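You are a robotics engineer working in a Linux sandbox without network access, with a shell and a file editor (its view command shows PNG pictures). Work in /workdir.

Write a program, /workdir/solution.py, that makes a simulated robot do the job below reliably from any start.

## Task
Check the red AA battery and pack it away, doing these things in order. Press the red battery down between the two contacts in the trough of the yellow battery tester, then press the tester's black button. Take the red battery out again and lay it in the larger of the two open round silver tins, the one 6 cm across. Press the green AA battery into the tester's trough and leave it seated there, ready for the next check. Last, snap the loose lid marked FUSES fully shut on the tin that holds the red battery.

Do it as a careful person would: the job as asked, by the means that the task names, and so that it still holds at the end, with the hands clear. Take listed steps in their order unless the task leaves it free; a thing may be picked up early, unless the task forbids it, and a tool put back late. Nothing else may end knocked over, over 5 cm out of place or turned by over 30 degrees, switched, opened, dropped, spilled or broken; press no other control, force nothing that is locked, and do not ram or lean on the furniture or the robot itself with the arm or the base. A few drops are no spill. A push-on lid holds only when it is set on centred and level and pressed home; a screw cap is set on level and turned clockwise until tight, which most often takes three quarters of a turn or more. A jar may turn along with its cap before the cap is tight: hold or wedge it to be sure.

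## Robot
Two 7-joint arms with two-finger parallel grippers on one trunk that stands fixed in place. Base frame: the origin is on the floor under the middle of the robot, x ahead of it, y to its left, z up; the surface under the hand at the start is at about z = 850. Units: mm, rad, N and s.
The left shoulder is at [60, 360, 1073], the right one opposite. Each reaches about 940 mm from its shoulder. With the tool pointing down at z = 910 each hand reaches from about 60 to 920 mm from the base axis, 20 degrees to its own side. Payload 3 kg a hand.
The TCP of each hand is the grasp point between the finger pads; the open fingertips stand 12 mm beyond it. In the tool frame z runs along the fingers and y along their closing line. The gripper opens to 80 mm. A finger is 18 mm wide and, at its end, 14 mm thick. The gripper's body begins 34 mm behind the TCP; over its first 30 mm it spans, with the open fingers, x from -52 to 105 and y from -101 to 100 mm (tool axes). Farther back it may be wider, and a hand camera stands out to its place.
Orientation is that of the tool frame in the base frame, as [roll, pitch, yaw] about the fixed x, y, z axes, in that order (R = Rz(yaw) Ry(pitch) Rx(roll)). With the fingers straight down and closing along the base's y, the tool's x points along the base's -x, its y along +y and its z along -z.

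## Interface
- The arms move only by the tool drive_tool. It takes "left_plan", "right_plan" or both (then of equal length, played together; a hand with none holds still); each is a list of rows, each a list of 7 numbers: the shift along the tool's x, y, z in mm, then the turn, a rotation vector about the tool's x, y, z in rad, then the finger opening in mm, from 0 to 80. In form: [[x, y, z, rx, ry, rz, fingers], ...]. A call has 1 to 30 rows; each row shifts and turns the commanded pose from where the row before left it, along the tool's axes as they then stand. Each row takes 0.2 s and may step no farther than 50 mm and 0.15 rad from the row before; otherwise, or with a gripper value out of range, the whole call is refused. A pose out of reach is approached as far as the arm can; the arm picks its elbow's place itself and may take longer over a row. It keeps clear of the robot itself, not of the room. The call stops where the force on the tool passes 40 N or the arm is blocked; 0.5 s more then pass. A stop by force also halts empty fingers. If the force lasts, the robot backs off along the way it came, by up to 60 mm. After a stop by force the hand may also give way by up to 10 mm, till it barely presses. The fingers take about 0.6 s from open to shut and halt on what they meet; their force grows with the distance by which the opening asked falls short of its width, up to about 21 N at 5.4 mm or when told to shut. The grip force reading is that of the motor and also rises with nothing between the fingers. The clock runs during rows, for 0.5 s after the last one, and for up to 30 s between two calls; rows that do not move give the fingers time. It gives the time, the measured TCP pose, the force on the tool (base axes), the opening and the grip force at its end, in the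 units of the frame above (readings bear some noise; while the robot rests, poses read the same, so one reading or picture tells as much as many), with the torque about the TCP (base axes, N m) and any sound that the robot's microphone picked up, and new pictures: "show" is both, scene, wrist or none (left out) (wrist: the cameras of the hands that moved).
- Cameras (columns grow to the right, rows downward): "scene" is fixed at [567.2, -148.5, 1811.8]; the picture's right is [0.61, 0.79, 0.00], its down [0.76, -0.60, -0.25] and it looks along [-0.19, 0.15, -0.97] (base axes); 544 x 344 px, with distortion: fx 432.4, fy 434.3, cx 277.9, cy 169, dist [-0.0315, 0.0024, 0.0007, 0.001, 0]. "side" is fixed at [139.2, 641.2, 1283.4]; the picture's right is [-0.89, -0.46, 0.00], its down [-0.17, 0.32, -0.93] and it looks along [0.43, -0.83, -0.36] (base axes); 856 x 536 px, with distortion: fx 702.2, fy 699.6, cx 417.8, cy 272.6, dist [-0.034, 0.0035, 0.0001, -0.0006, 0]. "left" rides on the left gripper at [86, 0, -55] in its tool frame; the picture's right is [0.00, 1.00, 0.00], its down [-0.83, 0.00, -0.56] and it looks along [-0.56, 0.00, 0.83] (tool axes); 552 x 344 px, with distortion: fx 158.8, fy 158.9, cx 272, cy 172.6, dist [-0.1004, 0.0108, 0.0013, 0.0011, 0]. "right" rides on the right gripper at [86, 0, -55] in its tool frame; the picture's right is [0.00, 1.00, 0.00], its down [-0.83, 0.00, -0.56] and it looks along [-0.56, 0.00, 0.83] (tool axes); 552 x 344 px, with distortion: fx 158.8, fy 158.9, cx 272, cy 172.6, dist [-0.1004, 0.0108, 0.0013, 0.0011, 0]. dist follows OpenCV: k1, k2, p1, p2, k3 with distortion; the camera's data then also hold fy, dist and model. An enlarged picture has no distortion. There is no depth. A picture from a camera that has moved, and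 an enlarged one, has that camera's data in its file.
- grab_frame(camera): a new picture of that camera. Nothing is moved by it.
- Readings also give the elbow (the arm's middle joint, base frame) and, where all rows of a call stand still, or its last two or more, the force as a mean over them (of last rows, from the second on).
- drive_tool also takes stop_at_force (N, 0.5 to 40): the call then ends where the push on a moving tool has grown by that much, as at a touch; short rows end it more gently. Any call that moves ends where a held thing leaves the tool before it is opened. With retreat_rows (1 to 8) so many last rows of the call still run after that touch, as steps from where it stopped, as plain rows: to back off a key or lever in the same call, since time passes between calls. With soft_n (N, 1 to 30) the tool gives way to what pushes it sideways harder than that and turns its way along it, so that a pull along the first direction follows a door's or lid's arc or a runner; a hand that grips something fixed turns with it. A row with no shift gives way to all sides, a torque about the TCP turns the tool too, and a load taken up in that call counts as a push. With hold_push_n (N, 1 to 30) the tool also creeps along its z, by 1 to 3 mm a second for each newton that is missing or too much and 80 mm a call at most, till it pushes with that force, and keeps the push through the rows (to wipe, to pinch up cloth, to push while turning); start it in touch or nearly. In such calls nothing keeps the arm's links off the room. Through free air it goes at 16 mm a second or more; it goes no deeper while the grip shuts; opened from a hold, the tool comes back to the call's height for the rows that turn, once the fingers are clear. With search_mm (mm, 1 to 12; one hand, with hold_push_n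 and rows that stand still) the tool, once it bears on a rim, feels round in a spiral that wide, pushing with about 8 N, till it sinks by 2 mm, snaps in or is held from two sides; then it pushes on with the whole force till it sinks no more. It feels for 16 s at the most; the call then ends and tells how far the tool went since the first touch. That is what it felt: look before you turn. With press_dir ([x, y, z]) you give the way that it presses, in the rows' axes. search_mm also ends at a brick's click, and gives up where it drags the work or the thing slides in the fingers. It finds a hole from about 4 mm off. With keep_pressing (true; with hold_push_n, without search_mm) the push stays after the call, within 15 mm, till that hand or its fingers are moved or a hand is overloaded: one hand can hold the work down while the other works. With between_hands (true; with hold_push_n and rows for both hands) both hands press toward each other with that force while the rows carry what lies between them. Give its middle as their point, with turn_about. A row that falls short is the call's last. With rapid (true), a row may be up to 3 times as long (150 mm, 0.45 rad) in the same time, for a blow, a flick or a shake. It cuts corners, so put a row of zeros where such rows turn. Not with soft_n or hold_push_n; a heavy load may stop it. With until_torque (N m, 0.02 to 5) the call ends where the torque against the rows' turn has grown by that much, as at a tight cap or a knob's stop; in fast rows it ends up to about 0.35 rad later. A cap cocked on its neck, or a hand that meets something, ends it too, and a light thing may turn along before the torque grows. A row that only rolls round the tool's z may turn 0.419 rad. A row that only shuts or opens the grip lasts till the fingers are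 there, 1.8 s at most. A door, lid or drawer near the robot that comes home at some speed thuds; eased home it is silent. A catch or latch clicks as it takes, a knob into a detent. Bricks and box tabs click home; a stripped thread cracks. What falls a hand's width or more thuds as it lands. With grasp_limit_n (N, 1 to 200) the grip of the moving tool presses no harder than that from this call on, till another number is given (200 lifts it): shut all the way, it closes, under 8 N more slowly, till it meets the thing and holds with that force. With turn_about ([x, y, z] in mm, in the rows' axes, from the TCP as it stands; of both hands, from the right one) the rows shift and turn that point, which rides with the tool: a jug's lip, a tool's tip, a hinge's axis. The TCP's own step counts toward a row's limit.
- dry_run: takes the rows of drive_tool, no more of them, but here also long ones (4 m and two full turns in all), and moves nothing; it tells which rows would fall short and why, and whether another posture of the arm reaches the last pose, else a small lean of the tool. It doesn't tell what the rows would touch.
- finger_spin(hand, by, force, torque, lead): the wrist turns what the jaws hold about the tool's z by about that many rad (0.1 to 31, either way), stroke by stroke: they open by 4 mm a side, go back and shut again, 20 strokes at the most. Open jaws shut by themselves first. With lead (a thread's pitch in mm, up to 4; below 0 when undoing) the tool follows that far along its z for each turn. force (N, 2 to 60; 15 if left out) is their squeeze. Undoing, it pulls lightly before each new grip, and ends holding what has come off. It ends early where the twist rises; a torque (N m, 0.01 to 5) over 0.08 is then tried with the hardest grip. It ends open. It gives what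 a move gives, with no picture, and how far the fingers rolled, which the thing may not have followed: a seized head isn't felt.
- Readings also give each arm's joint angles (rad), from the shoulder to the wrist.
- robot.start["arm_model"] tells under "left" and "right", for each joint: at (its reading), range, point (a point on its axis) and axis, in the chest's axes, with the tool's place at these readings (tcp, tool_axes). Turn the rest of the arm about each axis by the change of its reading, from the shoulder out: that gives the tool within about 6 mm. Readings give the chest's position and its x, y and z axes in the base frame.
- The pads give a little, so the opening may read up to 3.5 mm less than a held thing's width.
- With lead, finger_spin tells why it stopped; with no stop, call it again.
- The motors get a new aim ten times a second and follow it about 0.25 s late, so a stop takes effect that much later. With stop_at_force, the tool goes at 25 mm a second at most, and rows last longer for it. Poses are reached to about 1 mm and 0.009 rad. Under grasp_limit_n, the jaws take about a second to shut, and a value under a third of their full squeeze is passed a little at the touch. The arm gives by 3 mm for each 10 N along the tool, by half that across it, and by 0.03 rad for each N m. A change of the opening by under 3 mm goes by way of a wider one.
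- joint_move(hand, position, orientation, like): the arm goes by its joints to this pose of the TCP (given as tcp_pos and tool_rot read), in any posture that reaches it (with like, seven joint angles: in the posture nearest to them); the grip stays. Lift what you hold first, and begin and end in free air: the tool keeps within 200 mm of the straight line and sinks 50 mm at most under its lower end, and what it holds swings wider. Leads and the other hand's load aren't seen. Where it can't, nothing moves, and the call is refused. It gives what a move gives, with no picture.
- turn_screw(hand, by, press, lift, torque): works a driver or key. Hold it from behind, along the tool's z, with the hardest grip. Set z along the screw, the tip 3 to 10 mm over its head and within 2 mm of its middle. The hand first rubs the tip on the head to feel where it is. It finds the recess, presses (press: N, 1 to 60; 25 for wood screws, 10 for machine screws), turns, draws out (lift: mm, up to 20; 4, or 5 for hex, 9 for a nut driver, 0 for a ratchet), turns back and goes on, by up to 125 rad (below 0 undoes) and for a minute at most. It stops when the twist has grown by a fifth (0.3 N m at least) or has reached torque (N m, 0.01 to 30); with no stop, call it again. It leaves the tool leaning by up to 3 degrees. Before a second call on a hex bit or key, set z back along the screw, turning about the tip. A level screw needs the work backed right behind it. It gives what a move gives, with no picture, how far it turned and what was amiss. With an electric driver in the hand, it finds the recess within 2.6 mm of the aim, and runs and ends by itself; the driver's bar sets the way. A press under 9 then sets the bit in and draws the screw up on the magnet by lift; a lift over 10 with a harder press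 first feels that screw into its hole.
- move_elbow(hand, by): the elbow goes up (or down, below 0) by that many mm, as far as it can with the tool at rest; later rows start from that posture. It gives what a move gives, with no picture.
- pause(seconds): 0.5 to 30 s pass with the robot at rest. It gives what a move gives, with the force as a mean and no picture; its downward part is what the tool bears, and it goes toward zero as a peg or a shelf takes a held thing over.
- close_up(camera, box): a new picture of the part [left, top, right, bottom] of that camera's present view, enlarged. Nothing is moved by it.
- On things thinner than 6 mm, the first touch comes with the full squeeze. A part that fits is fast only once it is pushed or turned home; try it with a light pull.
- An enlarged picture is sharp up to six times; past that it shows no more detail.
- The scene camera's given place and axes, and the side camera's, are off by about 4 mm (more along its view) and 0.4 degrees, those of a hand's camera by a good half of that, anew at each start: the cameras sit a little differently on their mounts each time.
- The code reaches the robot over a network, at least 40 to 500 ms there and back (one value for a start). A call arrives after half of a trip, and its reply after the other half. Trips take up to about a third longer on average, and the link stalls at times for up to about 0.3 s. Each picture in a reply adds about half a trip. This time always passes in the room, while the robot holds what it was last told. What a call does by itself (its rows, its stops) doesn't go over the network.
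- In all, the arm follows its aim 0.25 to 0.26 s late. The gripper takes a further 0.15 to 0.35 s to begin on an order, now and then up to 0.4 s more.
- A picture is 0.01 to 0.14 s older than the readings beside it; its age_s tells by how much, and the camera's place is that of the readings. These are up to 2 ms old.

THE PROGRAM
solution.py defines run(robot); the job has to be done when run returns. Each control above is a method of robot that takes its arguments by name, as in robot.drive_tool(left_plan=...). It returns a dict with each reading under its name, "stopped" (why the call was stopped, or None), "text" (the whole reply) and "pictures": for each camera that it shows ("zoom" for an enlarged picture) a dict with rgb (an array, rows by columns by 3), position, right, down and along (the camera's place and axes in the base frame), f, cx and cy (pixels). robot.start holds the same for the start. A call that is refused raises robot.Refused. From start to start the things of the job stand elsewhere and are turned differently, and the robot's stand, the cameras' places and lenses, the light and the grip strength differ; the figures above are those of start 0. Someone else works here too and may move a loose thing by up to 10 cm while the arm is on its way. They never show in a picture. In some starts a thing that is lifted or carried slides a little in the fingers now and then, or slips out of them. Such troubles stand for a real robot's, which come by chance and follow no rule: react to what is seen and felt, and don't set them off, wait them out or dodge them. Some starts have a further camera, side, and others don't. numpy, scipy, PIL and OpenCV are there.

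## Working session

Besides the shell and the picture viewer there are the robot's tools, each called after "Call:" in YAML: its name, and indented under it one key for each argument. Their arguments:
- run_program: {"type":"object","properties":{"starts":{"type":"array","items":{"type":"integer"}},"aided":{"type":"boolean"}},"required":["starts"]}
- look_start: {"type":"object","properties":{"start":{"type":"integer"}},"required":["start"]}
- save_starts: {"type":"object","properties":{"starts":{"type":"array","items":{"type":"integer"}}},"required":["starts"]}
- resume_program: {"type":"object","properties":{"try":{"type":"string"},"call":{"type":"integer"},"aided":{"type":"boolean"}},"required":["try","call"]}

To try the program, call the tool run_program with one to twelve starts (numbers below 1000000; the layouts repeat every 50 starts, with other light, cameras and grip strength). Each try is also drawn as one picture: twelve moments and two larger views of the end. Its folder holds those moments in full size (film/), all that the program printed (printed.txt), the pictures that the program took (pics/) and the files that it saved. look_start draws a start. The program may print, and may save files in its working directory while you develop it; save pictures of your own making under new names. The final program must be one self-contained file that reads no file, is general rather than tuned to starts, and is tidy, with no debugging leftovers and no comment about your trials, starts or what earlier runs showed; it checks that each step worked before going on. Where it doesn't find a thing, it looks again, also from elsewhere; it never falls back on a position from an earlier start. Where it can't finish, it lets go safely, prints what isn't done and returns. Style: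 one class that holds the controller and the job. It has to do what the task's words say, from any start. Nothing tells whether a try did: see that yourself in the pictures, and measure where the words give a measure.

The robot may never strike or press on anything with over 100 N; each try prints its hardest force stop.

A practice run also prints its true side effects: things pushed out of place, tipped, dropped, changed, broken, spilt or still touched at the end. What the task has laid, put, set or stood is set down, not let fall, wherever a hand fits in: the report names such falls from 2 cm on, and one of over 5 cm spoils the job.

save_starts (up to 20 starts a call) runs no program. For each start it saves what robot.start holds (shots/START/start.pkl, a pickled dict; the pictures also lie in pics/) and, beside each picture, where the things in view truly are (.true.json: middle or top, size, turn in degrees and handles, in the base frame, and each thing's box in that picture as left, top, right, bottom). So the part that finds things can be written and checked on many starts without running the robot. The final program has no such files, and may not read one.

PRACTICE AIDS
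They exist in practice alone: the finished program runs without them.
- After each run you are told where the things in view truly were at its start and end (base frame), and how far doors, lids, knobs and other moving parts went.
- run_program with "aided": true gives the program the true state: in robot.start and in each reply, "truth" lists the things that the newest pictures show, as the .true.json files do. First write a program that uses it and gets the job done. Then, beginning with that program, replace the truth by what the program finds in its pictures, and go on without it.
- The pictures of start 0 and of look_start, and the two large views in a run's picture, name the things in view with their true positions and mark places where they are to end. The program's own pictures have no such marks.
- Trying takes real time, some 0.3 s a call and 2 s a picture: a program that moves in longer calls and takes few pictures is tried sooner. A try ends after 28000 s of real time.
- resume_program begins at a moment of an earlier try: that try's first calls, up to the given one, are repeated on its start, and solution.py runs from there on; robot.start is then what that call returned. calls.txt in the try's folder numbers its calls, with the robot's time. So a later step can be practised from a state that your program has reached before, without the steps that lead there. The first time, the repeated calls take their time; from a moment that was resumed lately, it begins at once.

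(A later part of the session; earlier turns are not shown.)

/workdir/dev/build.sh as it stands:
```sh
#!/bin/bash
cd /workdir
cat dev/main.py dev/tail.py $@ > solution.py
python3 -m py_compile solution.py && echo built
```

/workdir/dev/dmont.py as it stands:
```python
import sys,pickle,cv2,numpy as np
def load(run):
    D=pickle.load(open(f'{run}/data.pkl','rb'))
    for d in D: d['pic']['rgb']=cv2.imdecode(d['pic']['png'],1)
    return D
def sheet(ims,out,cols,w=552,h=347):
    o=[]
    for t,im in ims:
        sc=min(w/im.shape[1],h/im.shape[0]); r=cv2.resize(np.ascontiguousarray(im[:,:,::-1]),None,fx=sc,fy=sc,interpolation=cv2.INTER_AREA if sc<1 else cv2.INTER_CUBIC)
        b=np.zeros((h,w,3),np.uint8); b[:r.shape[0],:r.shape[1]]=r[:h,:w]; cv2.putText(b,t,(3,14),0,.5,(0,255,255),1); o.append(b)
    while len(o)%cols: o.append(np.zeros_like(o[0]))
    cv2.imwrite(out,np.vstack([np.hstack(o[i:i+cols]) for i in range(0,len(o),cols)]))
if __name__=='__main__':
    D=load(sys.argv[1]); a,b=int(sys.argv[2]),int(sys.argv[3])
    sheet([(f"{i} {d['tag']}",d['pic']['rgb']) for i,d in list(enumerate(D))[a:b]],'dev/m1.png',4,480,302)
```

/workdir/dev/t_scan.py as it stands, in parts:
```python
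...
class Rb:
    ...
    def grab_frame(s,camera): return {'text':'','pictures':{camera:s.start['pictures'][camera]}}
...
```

```bash
cd /workdir && ls runs | tail -40 && cat dev/tail.py && cat dev/stat.py && cat dev/pics.py
```

```text
028_start167
028_start168
028_start169
028_start170
028_start173
028_start179
029_start200
029_start201
029_start203
029_start204
029_start205
029_start207
029_start208
029_start212
030_start215
030_start222
030_start227
031_start222
031_start227
032_start30
032_start31
032_start32
032_start33
032_start34
032_start35
032_start36
032_start37
032_start38
032_start39
033_start38
034_start40
034_start41
034_start42
034_start43
034_start44
034_start45
034_start46
034_start47
034_start48
034_start49


# ======================= development logging =======================
import sys as _sys
import traceback as _tb
np.set_printoptions(precision=2, suppress=True, linewidth=220)


class Logged(Job):
    def __init__(self, robot):
        self.f = open("log.txt", "w")
        self.n = 0
        self.data = []
        self.truth = {}
        self.note(robot.start)
        super().__init__(robot)

    def log(self, *a):
        print(*a, file=self.f, flush=True)

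    def note(self, r):
        bats = [t for t in r.get("truth") or [] if t["name"] == "aa battery" and not (t["tilt"] == 13 and t["yaw"] == -82)]
        self.bats = bats or getattr(self, "bats", [])
        for t in r.get("truth") or []:
            self.truth[t["name"]] = t

    def chain(self):
        names, f = [], _sys._getframe(2)
        while f:
            if f.f_code.co_name in ("achieve", "run", "wrapped"):
                break
            if not f.f_code.co_name.startswith("<") and (not names or names[-1] != f.f_code.co_name):
                names.append(f.f_code.co_name)
            f = f.f_back
        return ">".join(names[::-1])

    def call(self, control, **k):
        r = super().call(control, **k)
        self.n += 1
        self.note(r)
        if control == "drive_tool":
            h = self.hand
            heard = [l for l in r["text"].splitlines() if "heard" in l]
            self.log(f"{self.n:3d} t{r['time']:.1f} {h[0]} {self.chain()} rows{len(k[h + '_plan'])}", r[h + "_tcp_pos"], "F", r[h + "_force"], "w", r[h + "_width"],
                     "" if not r["stopped"] else "TOUCH " + r["stopped"].split()[3] if "as was asked" in r["stopped"] else "STOP " + r["stopped"][:120], *heard)
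        return r

    def drive(self, way, step, opening=None, rest=0, **options):
        out = super().drive(way, step, opening, rest, **options)
        p, R = self.tool()
        e, a = p - way[-1][0], (R * orient(*way[-1][1:]).inv()).magnitude()
        if not options and (np.linalg.norm(e) > 1.5 or a > 0.01):
            self.log("       err", e, round(a, 3))
        return out

    def versus(self, name, pose):
        if pose is None:
            return ""
        if name in BATTERIES:
            if not self.bats:
                return ""
            t = min(self.bats, key=lambda t: np.linalg.norm(np.array(t["centre"]) - pose[:3]))
            return f"dT {pose[:3] - t['centre']} dyaw {(np.degrees(bearing(pose[3:6])) - t['yaw'] + 180) % 360 - 180:.1f} tilt {t['tilt']}"
        t = self.truth.get({"tin": "fuse tin", "lid": "fuse tin lid", "tester": "cell tester trough"}[name])
        if not t:
            return ""
        c = np.array(t.get("centre", t.get("top")), float)
        p = self.on_tester(np.array([-54., -12, 0]), pose) if name == "tester" else pose[:3]
        return f"dT {p - c}"

    def refine(self, name, guess, traces, spread, reaches):
        out = super().refine(name, guess, traces, spread, reaches)
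        self.share = out[2]
        if len(traces) > 1:
            self.log("       stereo", name, out[0], round(out[2], 2), self.versus(name, out[0]))
        return out

    def sight(self, name, guess, afresh=False, camera=None):
        self.share = -1
        pose, edges = super().sight(name, guess, afresh, camera)
        self.data.append(dict(n=self.n, name=name, guess=np.array(guess), afresh=afresh, pose=pose, chain=self.chain(), share=self.share, table=self.table, felt=self.table_felt,
                              view=self.zoomed and {k: v for k, v in self.zoomed.items() if k != "rgb"}, truth=dict(self.truth), bats=list(self.bats), held=self.held and dict(self.held), tool=self.tool(camera)))
        self.log(f"{self.n:3d}    sight {self.chain()}", name, "afresh" if afresh else "", camera or "", pose if pose is not None else f"NONE at {guess[:3]}", round(self.share, 2), self.versus(name, pose))
        return pose, edges

    def zoom(self, *a, **k):
        self.zoomed = super().zoom(*a, **k)
        return self.zoomed

    def note_hold(self, pose):
        super().note_hold(pose)
        self.log("       hold", self.held["offset"], self.held["direction"])

    def calibrate(self):
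        super().calibrate()
        self.log("       CAL", self.hand, self.mount[self.hand] * [1, 1, 1, 1000, 1000, 1000], "table", round(self.table, 2), self.known["tester"], self.versus("tester", self.known["tester"]))

    def achieve(self, step):
        def wrapped():
            try:
                step()
            except BaseException as e:
                self.log("!!!!", repr(e))
                if not isinstance(e, RuntimeError):
                    _tb.print_exc(file=self.f)
                raise
        return super().achieve(wrapped)


def run(robot):
    job = Logged(robot)
    try:
        job.run()
    finally:
        import pickle
        pickle.dump(job.data, open("data.pkl", "wb"))
import sys,re,glob,pickle,numpy as np
np.set_printoptions(precision=1,suppress=True,linewidth=200)
for run in sorted(sum([glob.glob(f'runs/{a}_*') for a in sys.argv[1:]],[])):
    L=open(run+'/log.txt').read().splitlines()
    num=lambda l:np.array(re.search(r'dT \[(.*?)\]',l).group(1).split(),float)
    bad=[]
    for l in L:
        if 'dT' in l and 'survey' not in l and 'calibrate' not in l and 'scan' not in l and 'afresh' not in l and '>locate ' not in l:
            d=num(l)
            if np.hypot(*d[:2])>2.2 or ('dyaw' in l and abs(d[2])>2): bad.append(l)
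        if l.startswith(('!!!!','####')) or 'STOP' in l or ('NONE' in l and 'scan' not in l) or 'Traceback' in l: bad.append(l)
        m=re.search(r'F \[(.*?)\]',l)
        if m and np.linalg.norm(np.array(m.group(1).split(','),float))>9 and 'push' not in l: bad.append(l)
    t=[l for l in L if re.match(r' *\d+ t',l)][-1].split()[:2]
    print('==',run,t)
    for l in bad: print('   ',re.sub(r' +',' ',l)[:190])
import sys,glob,os,json
import numpy as np, cv2
def table(run):
    calls=[int(l.split()[0]) for l in open(f'runs/{run}/calls.txt') if 'close_up' in l or 'grab_frame' in l]
    files=[f for f in sorted(glob.glob(f'runs/{run}/pics/*.png'),key=lambda f:int(os.path.basename(f).split('_')[0])) if not os.path.basename(f).startswith('000')]
    return dict(zip(calls,files))
def picture(run,n):
    f=table(run)[n]; d=json.load(open(f[:-4]+'.json')); d['rgb']=cv2.imread(f)[...,::-1].copy(); return d
if __name__=='__main__':
    sys.path.insert(0,'dev'); from dmont import sheet
    run=sys.argv[1]; ns=[int(a) for a in sys.argv[2:]]
    sheet([(str(n),picture(run,n)['rgb']) for n in ns],'dev/m1.png',min(4,len(ns)),400,400)
```

```bash
cd /workdir && ls runs/034_start40 && cat runs/034_start40/printed.txt && cat runs/034_start40/calls.txt | cut -c1-200 | head -170
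```

```text
calls.txt
film
film.png
pics
printed.txt
solution.py
Done: seat the red battery in the tester and press the button
Done: lay the red battery in the large tin
Done: seat the green battery in the tester
Done: snap the lid shut on the tin
Done: confirm that the green battery is still seated
1 0.1 s grab_frame
2 0.8 s close_up
3 2.5 s close_up
4 3.6 s grab_frame
5 4.1 s close_up
6 5.9 s grab_frame
7 6.5 s close_up
8 7.5 s grab_frame
9 8.2 s close_up
10 9.9 s grab_frame
11 10.5 s close_up
12 10.8 s close_up
13 11.2 s grab_frame
14 11.7 s close_up
15 11.9 s close_up
16 12.3 s grab_frame
17 12.8 s close_up
18 14.5 s close_up
19 15.9 s close_up
20 16.2 s grab_frame
21 16.8 s close_up
22 19.3 s drive_tool
23 20.9 s drive_tool
24 21.0 s close_up
25 24.7 s drive_tool
26 24.9 s close_up
27 27.2 s drive_tool
28 27.4 s close_up
29 30.1 s drive_tool
30 30.3 s close_up
31 35.5 s drive_tool
32 37.7 s drive_tool
33 39.0 s drive_tool
34 40.7 s drive_tool
35 40.8 s close_up
36 42.9 s drive_tool
37 43.1 s close_up
38 46.3 s drive_tool
39 46.4 s close_up
40 51.2 s drive_tool
41 52.5 s drive_tool
42 55.1 s drive_tool
43 55.2 s close_up
44 56.4 s drive_tool
45 56.5 s close_up
46 57.8 s drive_tool
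47 59.8 s drive_tool
48 60.8 s drive_tool
49 62.1 s drive_tool
50 63.5 s drive_tool
51 65.1 s drive_tool
52 65.3 s close_up
53 65.5 s close_up
54 66.9 s drive_tool
55 68.9 s drive_tool
56 71.4 s drive_tool
57 72.6 s drive_tool
58 73.6 s drive_tool
59 75.2 s drive_tool
60 75.4 s close_up
61 75.7 s close_up
62 77.2 s drive_tool
63 80.5 s drive_tool
64 81.9 s drive_tool
65 83.0 s drive_tool
66 85.6 s drive_tool
67 85.7 s close_up
68 87.9 s drive_tool
69 88.1 s close_up
70 88.4 s close_up
71 91.5 s drive_tool
72 91.7 s close_up
73 95.9 s drive_tool
74 97.2 s drive_tool
75 98.7 s drive_tool
76 100.3 s drive_tool
77 101.8 s drive_tool
78 103.3 s drive_tool
79 104.5 s drive_tool
80 104.6 s close_up
81 108.2 s drive_tool
82 108.4 s close_up
83 109.5 s drive_tool
84 109.7 s close_up
85 110.8 s drive_tool
86 114.3 s drive_tool
87 115.3 s drive_tool
88 116.5 s drive_tool
89 118.0 s drive_tool
90 120.2 s drive_tool
91 120.3 s close_up
92 122.4 s drive_tool
93 122.6 s close_up
94 122.9 s close_up
95 124.5 s drive_tool
96 124.7 s close_up
97 126.7 s drive_tool
98 126.9 s close_up
99 128.6 s drive_tool
100 128.7 s close_up
101 133.4 s drive_tool
102 134.7 s drive_tool
103 138.5 s drive_tool
104 138.6 s close_up
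105 139.8 s drive_tool
106 139.9 s close_up
107 141.1 s drive_tool
108 143.2 s drive_tool
109 144.3 s drive_tool
110 145.5 s drive_tool
111 146.9 s drive_tool
112 148.6 s drive_tool
113 148.7 s close_up
114 149.0 s close_up
115 150.4 s drive_tool
116 152.5 s drive_tool
117 155.0 s drive_tool
118 156.2 s drive_tool
119 157.2 s drive_tool
120 160.9 s drive_tool
121 164.9 s drive_tool
122 165.0 s close_up
123 167.9 s drive_tool
124 168.0 s close_up
125 170.4 s drive_tool
126 170.5 s close_up
127 173.3 s drive_tool
128 173.4 s close_up
129 178.2 s drive_tool
130 178.3 s close_up
131 179.8 s drive_tool
132 179.9 s close_up
133 181.6 s drive_tool
134 181.7 s close_up
135 187.2 s drive_tool
136 188.2 s drive_tool
137 191.1 s drive_tool
138 191.2 s close_up
139 191.5 s close_up
140 193.2 s drive_tool
141 193.3 s close_up
142 197.9 s drive_tool
143 199.9 s drive_tool
144 201.1 s drive_tool
145 202.6 s drive_tool
146 204.0 s drive_tool
147 204.1 s close_up
148 205.6 s drive_tool
149 205.7 s close_up
150 207.3 s drive_tool
151 209.2 s drive_tool
152 212.8 s drive_tool
153 214.3 s drive_tool
154 215.3 s drive_tool
155 217.6 s drive_tool
156 217.8 s close_up
157 219.8 s drive_tool
158 219.9 s close_up
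159 220.3 s close_up
160 224.6 s drive_tool
```

```bash
cd /workdir && dev/build.sh
```

```text
built
```

Call:
run_program:
  starts: [40,47]
  aided: true

```text
start 40: the program ran to its end; ended at 222 s after 160 calls; force stops 0; side effects: none; picture: runs/035_start40/film.png
truly, at the start (base frame, mm): aa battery middle [589.0, 177.0, 857.0], turned -94.0 degrees; cell tester trough top [611.0, 70.0, 862.0], turned -90.0 degrees; cell tester test button middle [665.0, 39.0, 876.0], slid to -0.0 (shut 0.0, open 5.0); fuse tin middle [492.0, -102.0, 862.0], turned -75.0 degrees; aa battery middle [561.0, -21.0, 857.0], turned 145.0 degrees; cell tester spring contact middle [611.0, 100.0, 869.0], slid to -0.0 (shut 0.0, open 1.0); fuse tin lid middle [590.0, -210.0, 856.0], turned -90.0 degrees; cell tester middle [644.0, 70.0, 862.0], turned -90.0 degrees; kitchen scale tare button middle [764.0, -5.0, 869.0], slid to -0.0 (shut 0.0, open 2.0); aa battery middle [737.0, 350.0, 857.0], turned -82.0 degrees; pick-up magnet middle [740.0, -80.0, 872.0], turned -90.0 degrees; silver disc tin middle [837.0, -428.0, 871.0], turned -90.0 degrees; kitchen scale middle [850.0, 50.0, 859.0], turned -90.0 degrees
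truly, at the end (base frame, mm): aa battery middle [497.0, -101.0, 861.0], turned -91.0 degrees; cell tester trough top [613.0, 70.0, 862.0], turned -90.0 degrees; cell tester test button middle [666.0, 39.0, 876.0], slid to -0.0 (shut 0.0, open 5.0); fuse tin middle [500.0, -101.0, 862.0], turned -75.0 degrees; aa battery middle [614.0, 70.0, 869.0], turned 90.0 degrees; paint brush middle [580.0, 750.0, 788.0], turned -86.0 degrees
truly, parts that move: cell tester test button slides from 0 (shut) to 5 (open) mm: -0 at the start, -0 to 5 on the way, -0 at the end; cell tester spring contact slides from 0 (shut) to 1 (open) mm: -0 at the start, -0 to 0.2 on the way, -0 at the end; kitchen scale tare button slides from 0 (shut) to 2 (open) mm: -0 at the start, -0 to -0 on the way, -0 at the end; cell tester plunger contact slides from 0 (shut) to 7 (open) mm: 0 at the start, 0 to 5.2 on the way, 0 at the end; blue binder clip jaw turns from 0 (shut) to 38 (open) degrees: -0 at the start, -0 to -0 on the way, -0 at the end; blue binder clip lever turns from 0 (shut) to 160 (open) degrees: -0 at the start, -0 to -0 on the way, -0 at the end; blue binder clip lever turns from 0 (shut) to 160 (open) degrees: -0 at the start, -0 to -0 on the way, -0 at the end; blue binder clip lever turns from 0 (shut) to 160 (open) degrees: -0 at the start, -0 to -0 on the way, -0 at the end
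Done: seat the red battery in the tester and press the button
Done: lay the red battery in the large tin
Done: seat the green battery in the tester
Done: snap the lid shut on the tin
Done: confirm that the green battery is still seated

start 47: the program ran to its end; ended at 268 s after 151 calls; force stops 0; side effects: none; picture: runs/035_start47/film.png
truly, at the start (base frame, mm): aa battery middle [543.0, 356.0, 857.0], turned -54.0 degrees; cell tester trough top [561.0, 120.0, 862.0], turned -90.0 degrees; cell tester test button middle [615.0, 89.0, 876.0], slid to -0.0 (shut 0.0, open 5.0); fuse tin middle [438.0, -77.0, 862.0], turned -119.0 degrees; aa battery middle [488.0, 30.0, 857.0], turned -146.0 degrees; fuse tin lid middle [540.0, -160.0, 856.0], turned -90.0 degrees; cell tester spring contact middle [561.0, 150.0, 869.0], slid to -0.0 (shut 0.0, open 1.0); cell tester middle [594.0, 120.0, 862.0], turned -90.0 degrees; pick-up magnet middle [690.0, -30.0, 872.0], turned -90.0 degrees; aa battery middle [687.0, 400.0, 857.0], turned -82.0 degrees; silver disc tin middle [787.0, -378.0, 871.0], turned -90.0 degrees; kitchen scale tare button middle [714.0, 45.0, 869.0], slid to -0.0 (shut 0.0, open 2.0); kitchen scale middle [800.0, 100.0, 859.0], turned -90.0 degrees
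truly, at the end (base frame, mm): aa battery middle [444.0, -83.0, 861.0], turned -90.0 degrees; cell tester trough top [563.0, 121.0, 862.0], turned -91.0 degrees; cell tester test button middle [616.0, 89.0, 876.0], slid to -0.0 (shut 0.0, open 5.0); fuse tin middle [444.0, -84.0, 862.0], turned -118.0 degrees; aa battery middle [563.0, 120.0, 869.0], turned -90.0 degrees; paint brush middle [530.0, 800.0, 788.0], turned -86.0 degrees; aa battery middle [687.0, 400.0, 857.0], turned -82.0 degrees; glass bowl middle [749.0, -584.0, 890.0], turned -90.0 degrees
truly, parts that move: cell tester test button slides from 0 (shut) to 5 (open) mm: -0 at the start, -0 to 5 on the way, -0 at the end; cell tester spring contact slides from 0 (shut) to 1 (open) mm: -0 at the start, -0 to 0.2 on the way, -0 at the end; kitchen scale tare button slides from 0 (shut) to 2 (open) mm: -0 at the start, -0 to -0 on the way, -0 at the end; cell tester plunger contact slides from 0 (shut) to 7 (open) mm: 0 at the start, 0 to 5.2 on the way, 0 at the end; top right parts cabinet drawer slides from 0 (shut) to 125 (open) mm: 0 at the start, 0 to 0 on the way, 0 at the end; middle right parts cabinet drawer slides from 0 (shut) to 125 (open) mm: 0 at the start, 0 to 0 on the way, 0 at the end
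Done: seat the red battery in the tester and press the button
Done: lay the red battery in the large tin
Done: seat the green battery in the tester
Done: snap the lid shut on the tin
Done: confirm that the green battery is still seated
```

```bash
cd /workdir && cp dev/main_v4.py solution.py && python3 dev/stat.py 035 && python3 - <<'E'
a=[l.split() for l in open('runs/034_start40/calls.txt')]
b=[l.split() for l in open('runs/035_start40/calls.txt')]
print(len(a),len(b))
pa=pb=0
for x,y in zip(a,b):
    da,db=float(x[1])-pa,float(y[1])-pb
    pa,pb=float(x[1]),float(y[1])
    if abs(da-db)>0.35 or x[3]!=y[3]: print(x,y,round(da,1),round(db,1))
E
tail -40 runs/035_start40/log.txt | cut -c1-220
```

```text
== runs/035_start40 ['160', 't221.7']
    106 sight seat>lower_battery>check_hold green [614.18 66.92 885.51 -0. 1. -0.02 0.33] 0.78 dT [ 1.18 -3.08 -1.49] dyaw 0.1 tilt 15
== runs/035_start47 ['151', 't268.0']
     43 sight test_red>seat>lower_battery>check_hold red [562.42 115.67 886.8 -0. -1. 0.01 -0.32] 0.82 dT [ 0.42 -2.33 -2.2 ] dyaw -0.2 tilt 15
    104 sight seat>lower_battery>check_hold green [562.01 116.94 888.1 -0.02 -1. 0.01 -0.77] 0.82 dT [ 1.01 -2.06 -1.9 ] dyaw -0.0 tilt 17
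160 160
['6', '5.9', 's', 'grab_frame'] ['6', '4.5', 's', 'grab_frame'] 1.8 1.0
['10', '9.9', 's', 'grab_frame'] ['10', '7.4', 's', 'grab_frame'] 1.7 1.1
['18', '14.5', 's', 'close_up'] ['18', '11.0', 's', 'close_up'] 1.7 1.1
['135', '187.2', 's', 'drive_tool'] ['135', '183.2', 's', 'drive_tool'] 5.5 5.0
['136', '188.2', 's', 'drive_tool'] ['136', '184.8', 's', 'drive_tool'] 1.0 1.6
132    sight shut_tin>locate lid   [ 589.86 -210.7   862.09    0.01    0.      1.     -0.  ] 1.0 dT [-0.14 -0.7   6.09]
       stereo lid [ 590.12 -210.94  860.24   -0.      0.02    1.      0.26] 0.91 dT [ 0.12 -0.94  4.24]
133 t178.1 r shut_tin>take_lid>travel>move>drive rows4 [590.1, -211.6, 914.4] F [-0.5, -0.2, 0.8] w 80.0 
       err [-0.02 -0.66  2.16] 0.004
134    sight shut_tin>take_lid>refresh lid   [ 590.64 -210.53  860.26   -0.01    0.      1.      0.26] 1.0 dT [ 0.64 -0.53  4.26]
135 t183.2 r shut_tin>take_lid>touch>drive rows21 [590.7, -211.0, 863.0] F [0.2, -0.2, -0.6] w 80.0 
136 t184.8 r shut_tin>take_lid>grasp>fingers>drive rows1 [590.7, -211.0, 863.0] F [0.6, -0.3, 0.0] w 62.2 
       hold [0.54 0.   2.76] [-0.    0.02 -1.  ]
137 t187.7 r shut_tin>hook_lid>approach>travel>move>drive rows11 [532.7, -90.2, 910.8] F [0.1, 0.4, 0.1] w 62.2 
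       err [ 1.51 -1.17 -0.8 ] 0.004
138    sight shut_tin>hook_lid>approach>refresh tin   [ 492.53 -103.08  874.3     0.      0.      1.      0.15] 0.94 dT [-0.47 -1.08 12.3 ]
139    sight shut_tin>hook_lid>check_hold lid   [531.79 -91.12 909.85   0.01   0.01   1.    -0.  ] 0.92 dT [-0.21 -1.12  5.85]
       hold [ 1.16 -0.    0.95] [-0.01  0.01 -1.  ]
140 t189.7 r shut_tin>hook_lid>move>drive rows4 [484.6, -105.1, 901.1] F [0.0, 0.1, -0.1] w 62.2 
141    sight shut_tin>hook_lid>check_hold lid   [ 484.72 -105.89  898.42   -0.17   -0.06    0.98   -0.  ] 0.9 dT [-1.28 -0.89  4.42]
       hold [ 0.64 -0.    2.6 ] [-0.    0.01 -1.  ]
142 t194.5 r shut_tin>hook_lid>drive rows19 [500.2, -100.7, 883.1] F [-0.3, 1.0, -0.4] w 62.2 
143 t196.5 r shut_tin>hook_lid>touch>drive rows7 [500.3, -100.9, 877.8] F [0.7, -0.4, 0.7] w 62.2 TOUCH 7
144 t197.7 r shut_tin>hook_lid>release>fingers>drive rows1 [500.3, -100.9, 877.8] F [0.4, -0.3, -0.5] w 73.2 
145 t199.2 r shut_tin>hook_lid>release>shift>move>drive rows4 [500.6, -100.4, 908.4] F [0.1, -0.1, 0.1] w 73.2 
146 t200.6 r shut_tin>locate>travel>move>drive rows4 [561.4, -96.8, 951.1] F [0.1, 0.0, 0.4] w 79.9 
147    sight shut_tin>locate lid afresh  [ 500.37 -102.47  874.89    0.04   -0.06    1.     -0.  ] 0.88 dT [ 0.37 -1.47  3.89]
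148 t202.2 r shut_tin>locate>travel>move>drive rows3 [532.7, -50.4, 950.1] F [-0.1, 0.9, -0.9] w 79.9 
149    sight shut_tin>locate lid   [ 500.01 -101.63  876.76    0.01    0.01    1.     -0.  ] 1.0 dT [ 0.01 -0.63  5.76]
       stereo lid [ 500.24 -101.76  875.4    -0.01    0.01    1.      0.16] 0.76 dT [ 0.24 -0.76  4.4 ]
150 t204.0 r shut_tin>travel>move>drive rows4 [499.4, -102.5, 895.4] F [-0.6, 0.3, 0.0] w 0.0 
151 t205.8 r shut_tin>touch>drive rows10 [500.6, -101.6, 888.7] F [0.3, 0.3, 0.7] w 0.0 TOUCH 6 heard: snap
152 t209.5 r shut_tin>push>drive rows15 [502.1, -100.5, 888.0] F [-1.7, -1.2, 23.3] w 0.0 
153 t210.9 r shut_tin>shift>move>drive rows4 [500.5, -102.1, 908.1] F [-0.1, -0.8, 0.2] w 0.0 
       err [-1.6 -1.6 -9.9] 0.005
154 t211.9 r shut_tin>shift>move>drive rows2 [501.9, -99.9, 917.4] F [0.8, 1.1, -0.2] w 0.0 
155 t214.2 r confirm_green>locate>travel>move>drive rows8 [673.6, 83.6, 951.3] F [-0.6, 0.1, -0.8] w 79.7 
       err [-0.91  1.56  1.  ] 0.003
156    sight confirm_green>locate green afresh  [613.94  69.32 868.02  -0.01   1.    -0.03  -0.35] 0.92 dT [-0.06 -0.68 -0.98] dyaw 0.4 tilt 13
157 t216.6 r confirm_green>locate>travel>move>drive rows3 [639.1, 126.5, 949.3] F [-1.3, -0.2, -0.3] w 79.7 
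158    sight confirm_green>locate green   [614.4   69.42 868.02  -0.01   1.     0.03  -0.11] 0.97 dT [ 0.4  -0.58 -0.98] dyaw 0.8 tilt 13
       stereo green [613.98  69.13 868.91  -0.     1.    -0.03  -0.29] 0.92 dT [-0.02 -0.87 -0.09] dyaw 0.0 tilt 13
159    sight confirm_green>is_seated>refresh tester   [666.8   81.37 874.9    1.     0.01   0.     0.07] 1.0 dT [-0.1  -1.06 12.9 ]
160 t221.7 r withdraw>park>travel>move>drive rows18 [389.3, -561.1, 1092.4] F [0.6, 0.4, -0.3] w 79.7 
       err [-0.7 -1.1  2.1] 0.004
```

```bash
cd /workdir && cat dev/replay.py; cat > solution.py <<'E'
def run(robot):
    print(robot.start["text"][:2500])
    print("STOPPED:", robot.start.get("stopped"))
    robot.grab_frame(camera="right")
E
```

```text
import sys,pickle,glob; sys.path.insert(0,'dev')
from main import *
import pics
from dmont import sheet
np.set_printoptions(precision=2,suppress=True,linewidth=200)
def records(*prefixes):
    for run in sorted(sum([glob.glob(f'runs/{a}_*') if '_' not in a else [f'runs/{a}'] for a in prefixes],[])):
        run=run.split('/')[1]; T=pics.table(run)
        for d in pickle.load(open(f'runs/{run}/data.pkl','rb')):
            if d['view'] is None: continue
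            d['run']=run; d['file']=T[d['n']]; yield d
def job(d):
    j=Job.__new__(Job); j.table=d['table']; j.table_felt=d['felt']; j.known={}; j.held=d['held']
    v={**d['view'],'rgb':cv2.imread(d['file'])[...,::-1].astype(np.float32)}
    j.zoom=lambda *a,**k:v
    return j,v
def true_bat(d,p): return min(d['bats'],key=lambda t:np.linalg.norm(np.array(t['centre'])-p[:3]))
```

Call:
resume_program:
  try: "034_start40"
  call: 135

```text
start 40: the program ran to its end; ended at 188 s after 1 calls; force stops 0; side effects: none; picture: runs/036_start40/film.png
truly, at the start (base frame, mm): aa battery middle [589.0, 177.0, 857.0], turned -94.0 degrees; cell tester trough top [611.0, 70.0, 862.0], turned -90.0 degrees; cell tester test button middle [665.0, 39.0, 876.0], slid to -0.0 (shut 0.0, open 5.0); fuse tin middle [492.0, -102.0, 862.0], turned -75.0 degrees; aa battery middle [561.0, -21.0, 857.0], turned 145.0 degrees; cell tester spring contact middle [611.0, 100.0, 869.0], slid to -0.0 (shut 0.0, open 1.0); fuse tin lid middle [590.0, -210.0, 856.0], turned -90.0 degrees; cell tester middle [644.0, 70.0, 862.0], turned -90.0 degrees; kitchen scale tare button middle [764.0, -5.0, 869.0], slid to -0.0 (shut 0.0, open 2.0); aa battery middle [737.0, 350.0, 857.0], turned -82.0 degrees; pick-up magnet middle [740.0, -80.0, 872.0], turned -90.0 degrees; silver disc tin middle [837.0, -428.0, 871.0], turned -90.0 degrees; kitchen scale middle [850.0, 50.0, 859.0], turned -90.0 degrees
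truly, at the end (base frame, mm): aa battery middle [492.0, -102.0, 861.0], turned -90.0 degrees; cell tester trough top [613.0, 69.0, 862.0], turned -90.0 degrees; cell tester test button middle [666.0, 38.0, 876.0], slid to -0.0 (shut 0.0, open 5.0); fuse tin middle [492.0, -102.0, 862.0], turned -75.0 degrees; aa battery middle [613.0, 71.0, 869.0], turned 90.0 degrees; fuse tin lid middle [590.0, -210.0, 856.0], turned -90.0 degrees; pick-up magnet middle [740.0, -80.0, 872.0], turned -90.0 degrees; kitchen scale tare button middle [764.0, -5.0, 869.0], slid to -0.0 (shut 0.0, open 2.0); cell tester middle [645.0, 69.0, 862.0], turned -90.0 degrees; cell tester spring contact middle [613.0, 99.0, 869.0], slid to -0.0 (shut 0.0, open 1.0); silver disc tin middle [837.0, -428.0, 871.0], turned -90.0 degrees; kitchen scale middle [850.0, 50.0, 859.0], turned -90.0 degrees; paint brush middle [580.0, 750.0, 788.0], turned -86.0 degrees; blue binder clip middle [983.0, -110.0, 854.0], turned -150.0 degrees; blue binder clip jaw middle [983.0, -110.0, 856.0], turned to -0.0 degrees (shut 0.0, open 38.0); blue binder clip lever middle [991.0, -125.0, 855.0], turned to -0.0 degrees (shut 0.0, open 160.0)
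truly, parts that move: cell tester test button slides from 0 (shut) to 5 (open) mm: -0 at the start, -0 to 5 on the way, -0 at the end; cell tester spring contact slides from 0 (shut) to 1 (open) mm: -0 at the start, -0 to 0.2 on the way, -0 at the end; kitchen scale tare button slides from 0 (shut) to 2 (open) mm: -0 at the start, -0 to -0 on the way, -0 at the end; blue binder clip jaw turns from 0 (shut) to 38 (open) degrees: -0 at the start, -0 to -0 on the way, -0 at the end; blue binder clip lever turns from 0 (shut) to 160 (open) degrees: -0 at the start, -0 to -0 on the way, -0 at the end; blue binder clip lever turns from 0 (shut) to 160 (open) degrees: -0 at the start, -0 to -0 on the way, -0 at the end; blue binder clip lever turns from 0 (shut) to 160 (open) degrees: -0 at the start, -0 to -0 on the way, -0 at the end
time: 187.2
left_tcp_pos: [392.4, 561.6, 1089.0]
left_tool_rot: [3.14, -0.002, 3.142]
left_force: [-0.4, 0.3, -0.2]
left_torque: [0.01, -0.02, -0.01]
left_width: 0.0
left_grasp_force: 32.0
left_joint angles: [-0.401, -0.51, -0.131, 2.527, -0.073, 1.122, -0.482]
left_elbow: [-19.8, 338.0, 1388.8]
right_tcp_pos: [590.9, -211.1, 862.3]
right_tool_rot: [-3.142, 0.0, -2.863]
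right_force: [-0.2, 1.5, 1.6]
right_torque: [0.02, 0.01, -0.01]
right_width: 80.0
right_grasp_force: 0.0
right_joint angles: [-0.084, 0.361, 0.349, 2.213, -0.215, 0.599, 0.145]
right_elbow: [247.1, -345.0, 1342.0]
right joints allow a turn about the tool's z of: [2.094, -4.363]
chest position: [0.1, 0.1, 1072.9]
chest axes: [[1.0, 0.0, 0.0], [0.0, 1.0, 0.0], [0.0, 0.0, 1.0]]
stopped in row 21 (right hand): the force on the tool changed by as much as was asked; the commanded pose now lies on the row's line, as far along as the tool got
STOPPED: stopped in row 21 (right hand): the force on the tool changed by as much as was asked; the commanded pose now lies on the row's line, as far along as the tool got
```

Call:
resume_program:
  try: "034_start40"
  call: 136

```text
start 40: the program ran to its end; ended at 189 s after 1 calls; force stops 1, the hardest at 40 N; side effects: none; picture: runs/037_start40/film.png
truly, at the start (base frame, mm): aa battery middle [589.0, 177.0, 857.0], turned -94.0 degrees; cell tester trough top [611.0, 70.0, 862.0], turned -90.0 degrees; cell tester test button middle [665.0, 39.0, 876.0], slid to -0.0 (shut 0.0, open 5.0); fuse tin middle [492.0, -102.0, 862.0], turned -75.0 degrees; aa battery middle [561.0, -21.0, 857.0], turned 145.0 degrees; cell tester spring contact middle [611.0, 100.0, 869.0], slid to -0.0 (shut 0.0, open 1.0); fuse tin lid middle [590.0, -210.0, 856.0], turned -90.0 degrees; cell tester middle [644.0, 70.0, 862.0], turned -90.0 degrees; kitchen scale tare button middle [764.0, -5.0, 869.0], slid to -0.0 (shut 0.0, open 2.0); aa battery middle [737.0, 350.0, 857.0], turned -82.0 degrees; pick-up magnet middle [740.0, -80.0, 872.0], turned -90.0 degrees; silver disc tin middle [837.0, -428.0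, 871.0], turned -90.0 degrees; kitchen scale middle [850.0, 50.0, 859.0], turned -90.0 degrees
truly, at the end (base frame, mm): aa battery middle [492.0, -102.0, 861.0], turned -90.0 degrees; cell tester trough top [613.0, 69.0, 862.0], turned -90.0 degrees; cell tester test button middle [666.0, 38.0, 876.0], slid to -0.0 (shut 0.0, open 5.0); fuse tin middle [492.0, -102.0, 862.0], turned -75.0 degrees; aa battery middle [613.0, 71.0, 869.0], turned 90.0 degrees; fuse tin lid middle [590.0, -212.0, 856.0], turned -90.0 degrees; pick-up magnet middle [740.0, -80.0, 872.0], turned -90.0 degrees; kitchen scale tare button middle [764.0, -5.0, 869.0], slid to -0.0 (shut 0.0, open 2.0); cell tester middle [645.0, 69.0, 862.0], turned -90.0 degrees; silver disc tin middle [837.0, -428.0, 871.0], turned -90.0 degrees; kitchen scale middle [850.0, 50.0, 859.0], turned -90.0 degrees; paint brush middle [580.0, 750.0, 788.0], turned -86.0 degrees; blue binder clip middle [983.0, -110.0, 854.0], turned -150.0 degrees; blue binder clip jaw middle [983.0, -110.0, 856.0], turned to -0.0 degrees (shut 0.0, open 38.0); blue binder clip lever middle [991.0, -125.0, 855.0], turned to -0.0 degrees (shut 0.0, open 160.0); blue binder clip lever middle [991.0, -125.0, 852.0], turned to -0.0 degrees (shut 0.0, open 160.0)
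truly, parts that move: cell tester test button slides from 0 (shut) to 5 (open) mm: -0 at the start, -0 to -0 on the way, -0 at the end; cell tester spring contact slides from 0 (shut) to 1 (open) mm: -0 at the start, -0 to -0 on the way, -0 at the end; kitchen scale tare button slides from 0 (shut) to 2 (open) mm: -0 at the start, -0 to -0 on the way, -0 at the end; blue binder clip jaw turns from 0 (shut) to 38 (open) degrees: -0 at the start, -0 to -0 on the way, -0 at the end; blue binder clip lever turns from 0 (shut) to 160 (open) degrees: -0 at the start, -0 to -0 on the way, -0 at the end; blue binder clip lever turns from 0 (shut) to 160 (open) degrees: -0 at the start, -0 to -0 on the way, -0 at the end
time: 188.2
left_tcp_pos: [392.6, 561.5, 1089.0]
left_tool_rot: [3.14, -0.002, 3.142]
left_force: [-0.3, 0.3, -0.3]
left_mean force: [0.1, -0.24, -0.07]
left_torque: [0.0, 0.01, 0.0]
left_width: 0.0
left_grasp_force: 32.0
left_joint angles: [-0.401, -0.51, -0.131, 2.527, -0.073, 1.122, -0.482]
left_elbow: [-22.3, 338.8, 1388.7]
right_tcp_pos: [590.9, -211.7, 862.3]
right_tool_rot: [-3.142, 0.0, -2.86]
right_force: [1.1, 0.1, -0.4]
right_mean force: [-0.89, 0.12, 2.36]
right_torque: [0.03, 0.02, 0.0]
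right_width: 65.0
right_grasp_force: 0.1
right_joint angles: [-0.084, 0.36, 0.347, 2.217, -0.216, 0.597, 0.143]
right_elbow: [243.0, -345.8, 1341.7]
right joints allow a turn about the tool's z of: [2.094, -4.363]
chest position: [0.2, 0.1, 1072.9]
chest axes: [[1.0, 0.0, -0.0001], [0.0, 1.0, 0.0], [0.0001, 0.0, 1.0]]
stops so far: 1, the hardest at 40 N
stopped in row 1 (right hand): the force on the tool passed its limit at 40 N (the readings are from after the stop); the commanded pose is now the measured one
STOPPED: stopped in row 1 (right hand): the force on the tool passed its limit at 40 N (the readings are from after the stop); the commanded pose is now the measured one
```

```bash
cd /workdir && cp dev/main_v4.py solution.py && cmp solution.py dev/main.py && echo restored
```

```text
restored
```

```bash
cd /workdir && cat runs/034_start47/printed.txt && paste <(sed -n 60,125p runs/034_start47/calls.txt) <(sed -n 60,125p runs/035_start47/calls.txt) && grep -n "pack_red" runs/035_start47/log.txt | cut -c1-200
```

```text
Done: seat the red battery in the tester and press the button
Setback: red: nothing was felt under it
Done: lay the red battery in the large tin
Done: seat the green battery in the tester
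Done: snap the lid shut on the tin
Done: confirm that the green battery is still seated
60 101.3 s drive_tool	60 98.8 s drive_tool
61 104.8 s drive_tool	61 102.4 s drive_tool
62 106.7 s drive_tool	62 104.2 s drive_tool
63 108.1 s drive_tool	63 105.6 s drive_tool
64 111.1 s drive_tool	64 108.6 s drive_tool
65 111.5 s close_up	65 109.1 s close_up
66 114.1 s drive_tool	66 111.7 s drive_tool
67 114.6 s close_up	67 112.2 s close_up
68 115.4 s close_up	68 113.0 s close_up
69 119.0 s drive_tool	69 116.6 s drive_tool
70 119.5 s close_up	70 117.1 s close_up
71 124.5 s drive_tool	71 122.0 s drive_tool
72 126.2 s drive_tool	72 123.7 s drive_tool
73 128.0 s drive_tool	73 125.4 s drive_tool
74 129.8 s drive_tool	74 127.3 s drive_tool
75 131.4 s drive_tool	75 128.9 s drive_tool
76 133.2 s drive_tool	76 130.5 s drive_tool
77 134.8 s drive_tool	77 132.1 s drive_tool
78 135.3 s close_up	78 132.5 s close_up
79 139.6 s drive_tool	79 137.0 s drive_tool
80 140.1 s close_up	80 137.4 s close_up
81 141.8 s drive_tool	81 139.1 s drive_tool
82 142.2 s close_up	82 139.6 s close_up
83 143.9 s drive_tool	83 141.2 s drive_tool
84 147.7 s drive_tool	84 145.0 s drive_tool
85 153.9 s drive_tool	85 146.4 s drive_tool
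86 158.4 s drive_tool	86 147.9 s drive_tool
87 159.9 s drive_tool	87 149.7 s drive_tool
88 161.7 s drive_tool	88 152.2 s drive_tool
89 163.2 s drive_tool	89 152.6 s close_up
90 165.9 s drive_tool	90 155.4 s drive_tool
91 166.4 s close_up	91 155.9 s close_up
92 169.1 s drive_tool	92 156.8 s close_up
93 169.5 s close_up	93 158.8 s drive_tool
94 170.4 s close_up	94 159.4 s close_up
95 173.4 s drive_tool	95 162.2 s drive_tool
96 174.0 s close_up	96 162.7 s close_up
97 179.1 s drive_tool	97 167.4 s drive_tool
98 180.6 s drive_tool	98 167.9 s close_up
99 186.8 s drive_tool	99 173.3 s drive_tool
100 187.2 s close_up	100 174.9 s drive_tool
101 188.9 s drive_tool	101 179.0 s drive_tool
102 189.4 s close_up	102 179.5 s close_up
103 191.2 s drive_tool	103 181.1 s drive_tool
104 195.0 s drive_tool	104 181.5 s close_up
105 196.4 s drive_tool	105 183.2 s drive_tool
106 198.0 s drive_tool	106 185.4 s drive_tool
107 199.8 s drive_tool	107 186.8 s drive_tool
108 201.6 s drive_tool	108 188.3 s drive_tool
109 202.1 s close_up	109 190.0 s drive_tool
110 204.7 s drive_tool	110 192.0 s drive_tool
111 205.1 s close_up	111 192.5 s close_up
112 206.1 s close_up	112 193.3 s close_up
113 208.1 s drive_tool	113 195.2 s drive_tool
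114 208.5 s close_up	114 197.7 s drive_tool
115 211.1 s drive_tool	115 200.5 s drive_tool
116 211.6 s close_up	116 202.1 s drive_tool
117 216.2 s drive_tool	117 203.4 s drive_tool
118 216.7 s close_up	118 206.5 s drive_tool
119 222.1 s drive_tool	119 207.9 s drive_tool
120 223.6 s drive_tool	120 208.4 s close_up
121 227.8 s drive_tool	121 210.3 s drive_tool
122 228.3 s close_up	122 210.8 s close_up
123 230.0 s drive_tool	123 213.0 s drive_tool
124 230.5 s close_up	124 214.4 s drive_tool
125 232.2 s drive_tool	125 214.8 s close_up
73: 64 t108.6 l pack_red>locate>travel>move>drive rows10 [602.0, 69.8, 949.9] F [0.5, -0.1, 0.1] w 79.7 
75: 65    sight pack_red>locate red afresh  [564.62 121.73 866.7   -0.01  -1.     0.03   0.02] 0.95 dT [ 0.62  0.73 -2.3 ] dyaw -0.8 tilt 13
76: 66 t111.7 l pack_red>locate>travel>move>drive rows3 [626.0, 120.8, 949.1] F [-0.1, 0.8, 0.0] w 79.7 
78: 67    sight pack_red>locate red   [563.98 121.03 866.7   -0.01  -1.     0.03   0.31] 1.0 dT [-0.02  0.03 -2.3 ] dyaw -0.6 tilt 13
80: 68    sight pack_red>take_battery>is_seated>refresh tester   [615.45 130.41 874.9    1.    -0.01   0.    -0.01] 1.0 dT [-0.66 -0.09 12.9 ]
81: 69 t116.6 l pack_red>take_battery>travel>move>drive rows12 [545.9, 120.6, 918.7] F [-0.4, 0.0, -0.3] w 22.6 
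82: 70    sight pack_red>take_battery>refresh red   [564.55 120.84 868.19  -0.01  -1.     0.     0.09] 0.98 dT [ 0.55 -0.16 -0.81] dyaw -0.6 tilt 13
83: 71 t122.0 l pack_red>take_battery>touch>drive rows19 [558.3, 120.2, 881.0] F [-1.2, 0.2, 0.5] w 22.6 TOUCH 18
84: 72 t123.7 l pack_red>take_battery>grasp>fingers>drive rows1 [557.3, 120.4, 880.9] F [-0.2, 0.1, 0.2] w 13.6 
86: 73 t125.4 l pack_red>take_battery>grip_deeper>to_shelf>set_down>travel>move>drive rows4 [588.8, 118.8, 897.2] F [-0.9, 0.3, -0.3] w 13.6 
88: 74 t127.3 l pack_red>take_battery>grip_deeper>to_shelf>set_down>touch>drive rows6 [589.8, 118.0, 893.0] F [-0.2, -0.3, -0.4] w 13.6 TOUCH 4
89: 75 t128.9 l pack_red>take_battery>grip_deeper>fingers>drive rows1 [589.3, 118.2, 893.3] F [-0.1, 0.3, 0.3] w 17.3 
90: 76 t130.5 l pack_red>take_battery>grip_deeper>touch>drive rows3 [588.8, 119.6, 890.1] F [-0.8, -0.2, 0.3] w 17.3 
91: 77 t132.1 l pack_red>take_battery>grip_deeper>grasp>fingers>drive rows1 [588.8, 119.6, 890.1] F [0.3, -0.2, -0.6] w 13.3 
94: 78    sight pack_red>take_battery>grip_deeper>check_hold red   [588.27 120.4  881.55  -0.01  -1.    -0.01   0.09] 0.82 dT [-0.73  1.4   0.55] dyaw -0.7 tilt 13
96: 79 t137.0 l pack_red>approach>travel>move>drive rows15 [432.5, -80.5, 900.7] F [0.0, 0.2, -0.3] w 13.1 
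98: 80    sight pack_red>approach>refresh tin   [437.4  -76.81 874.3    0.     0.     1.    -0.22] 0.67 dT [-0.6   0.19 12.3 ]
99: 81 t139.1 l pack_red>lower_battery>move>drive rows2 [435.1, -76.6, 895.7] F [0.9, 0.0, -0.3] w 13.1 
101: 82    sight pack_red>lower_battery>check_hold red   [434.74 -77.09 886.32  -0.01  -1.    -0.     0.06] 0.85 dT [-0.26 -0.09 -0.68] dyaw -0.4 tilt 13
103: 83 t141.2 l pack_red>lower_battery>move>drive rows2 [436.2, -77.1, 895.7] F [0.3, 0.0, 0.5] w 13.1 
104: 84 t145.0 l pack_red>lower_battery>touch>drive rows14 [437.7, -77.4, 870.1] F [0.7, -1.1, -0.3] w 13.1 TOUCH 14
105: 85 t146.4 l pack_red>lower_battery>shift>move>drive rows2 [438.2, -76.7, 871.1] F [0.4, -0.3, -0.1] w 13.1 
106: 86 t147.9 l pack_red>lower_battery>release>fingers>drive rows1 [438.2, -76.7, 871.1] F [-0.7, 0.4, 0.8] w 19.1 
107: 87 t149.7 l pack_red>lower_battery>release>shift>move>drive rows4 [436.3, -78.2, 901.0] F [0.1, 0.0, -0.1] w 19.1 
109: 88 t152.2 l pack_red>locate>travel>move>drive rows7 [452.2, -136.5, 949.8] F [-0.5, 0.1, -1.2] w 79.7 
110: 89    sight pack_red>locate red afresh  [438.39 -77.26 859.16  -0.01  -1.     0.03  -0.09] 0.88 dT [ 0.39 -0.26 -1.84] dyaw -0.4 tilt 13
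111: 90 t155.4 l pack_red>locate>travel>move>drive rows3 [494.5, -99.7, 950.7] F [0.6, 0.3, 0.6] w 79.7 
112: 91    sight pack_red>locate red   [437.76 -77.2  859.16  -0.01  -1.     0.03   0.03] 0.97 dT [-0.24 -0.2  -1.84] dyaw -0.5 tilt 13
114: 92    sight pack_red>in_tin tin afresh  [437.71 -77.22 874.3    0.     0.     1.     0.12] 0.98 dT [-0.29 -0.22 12.3 ]
```

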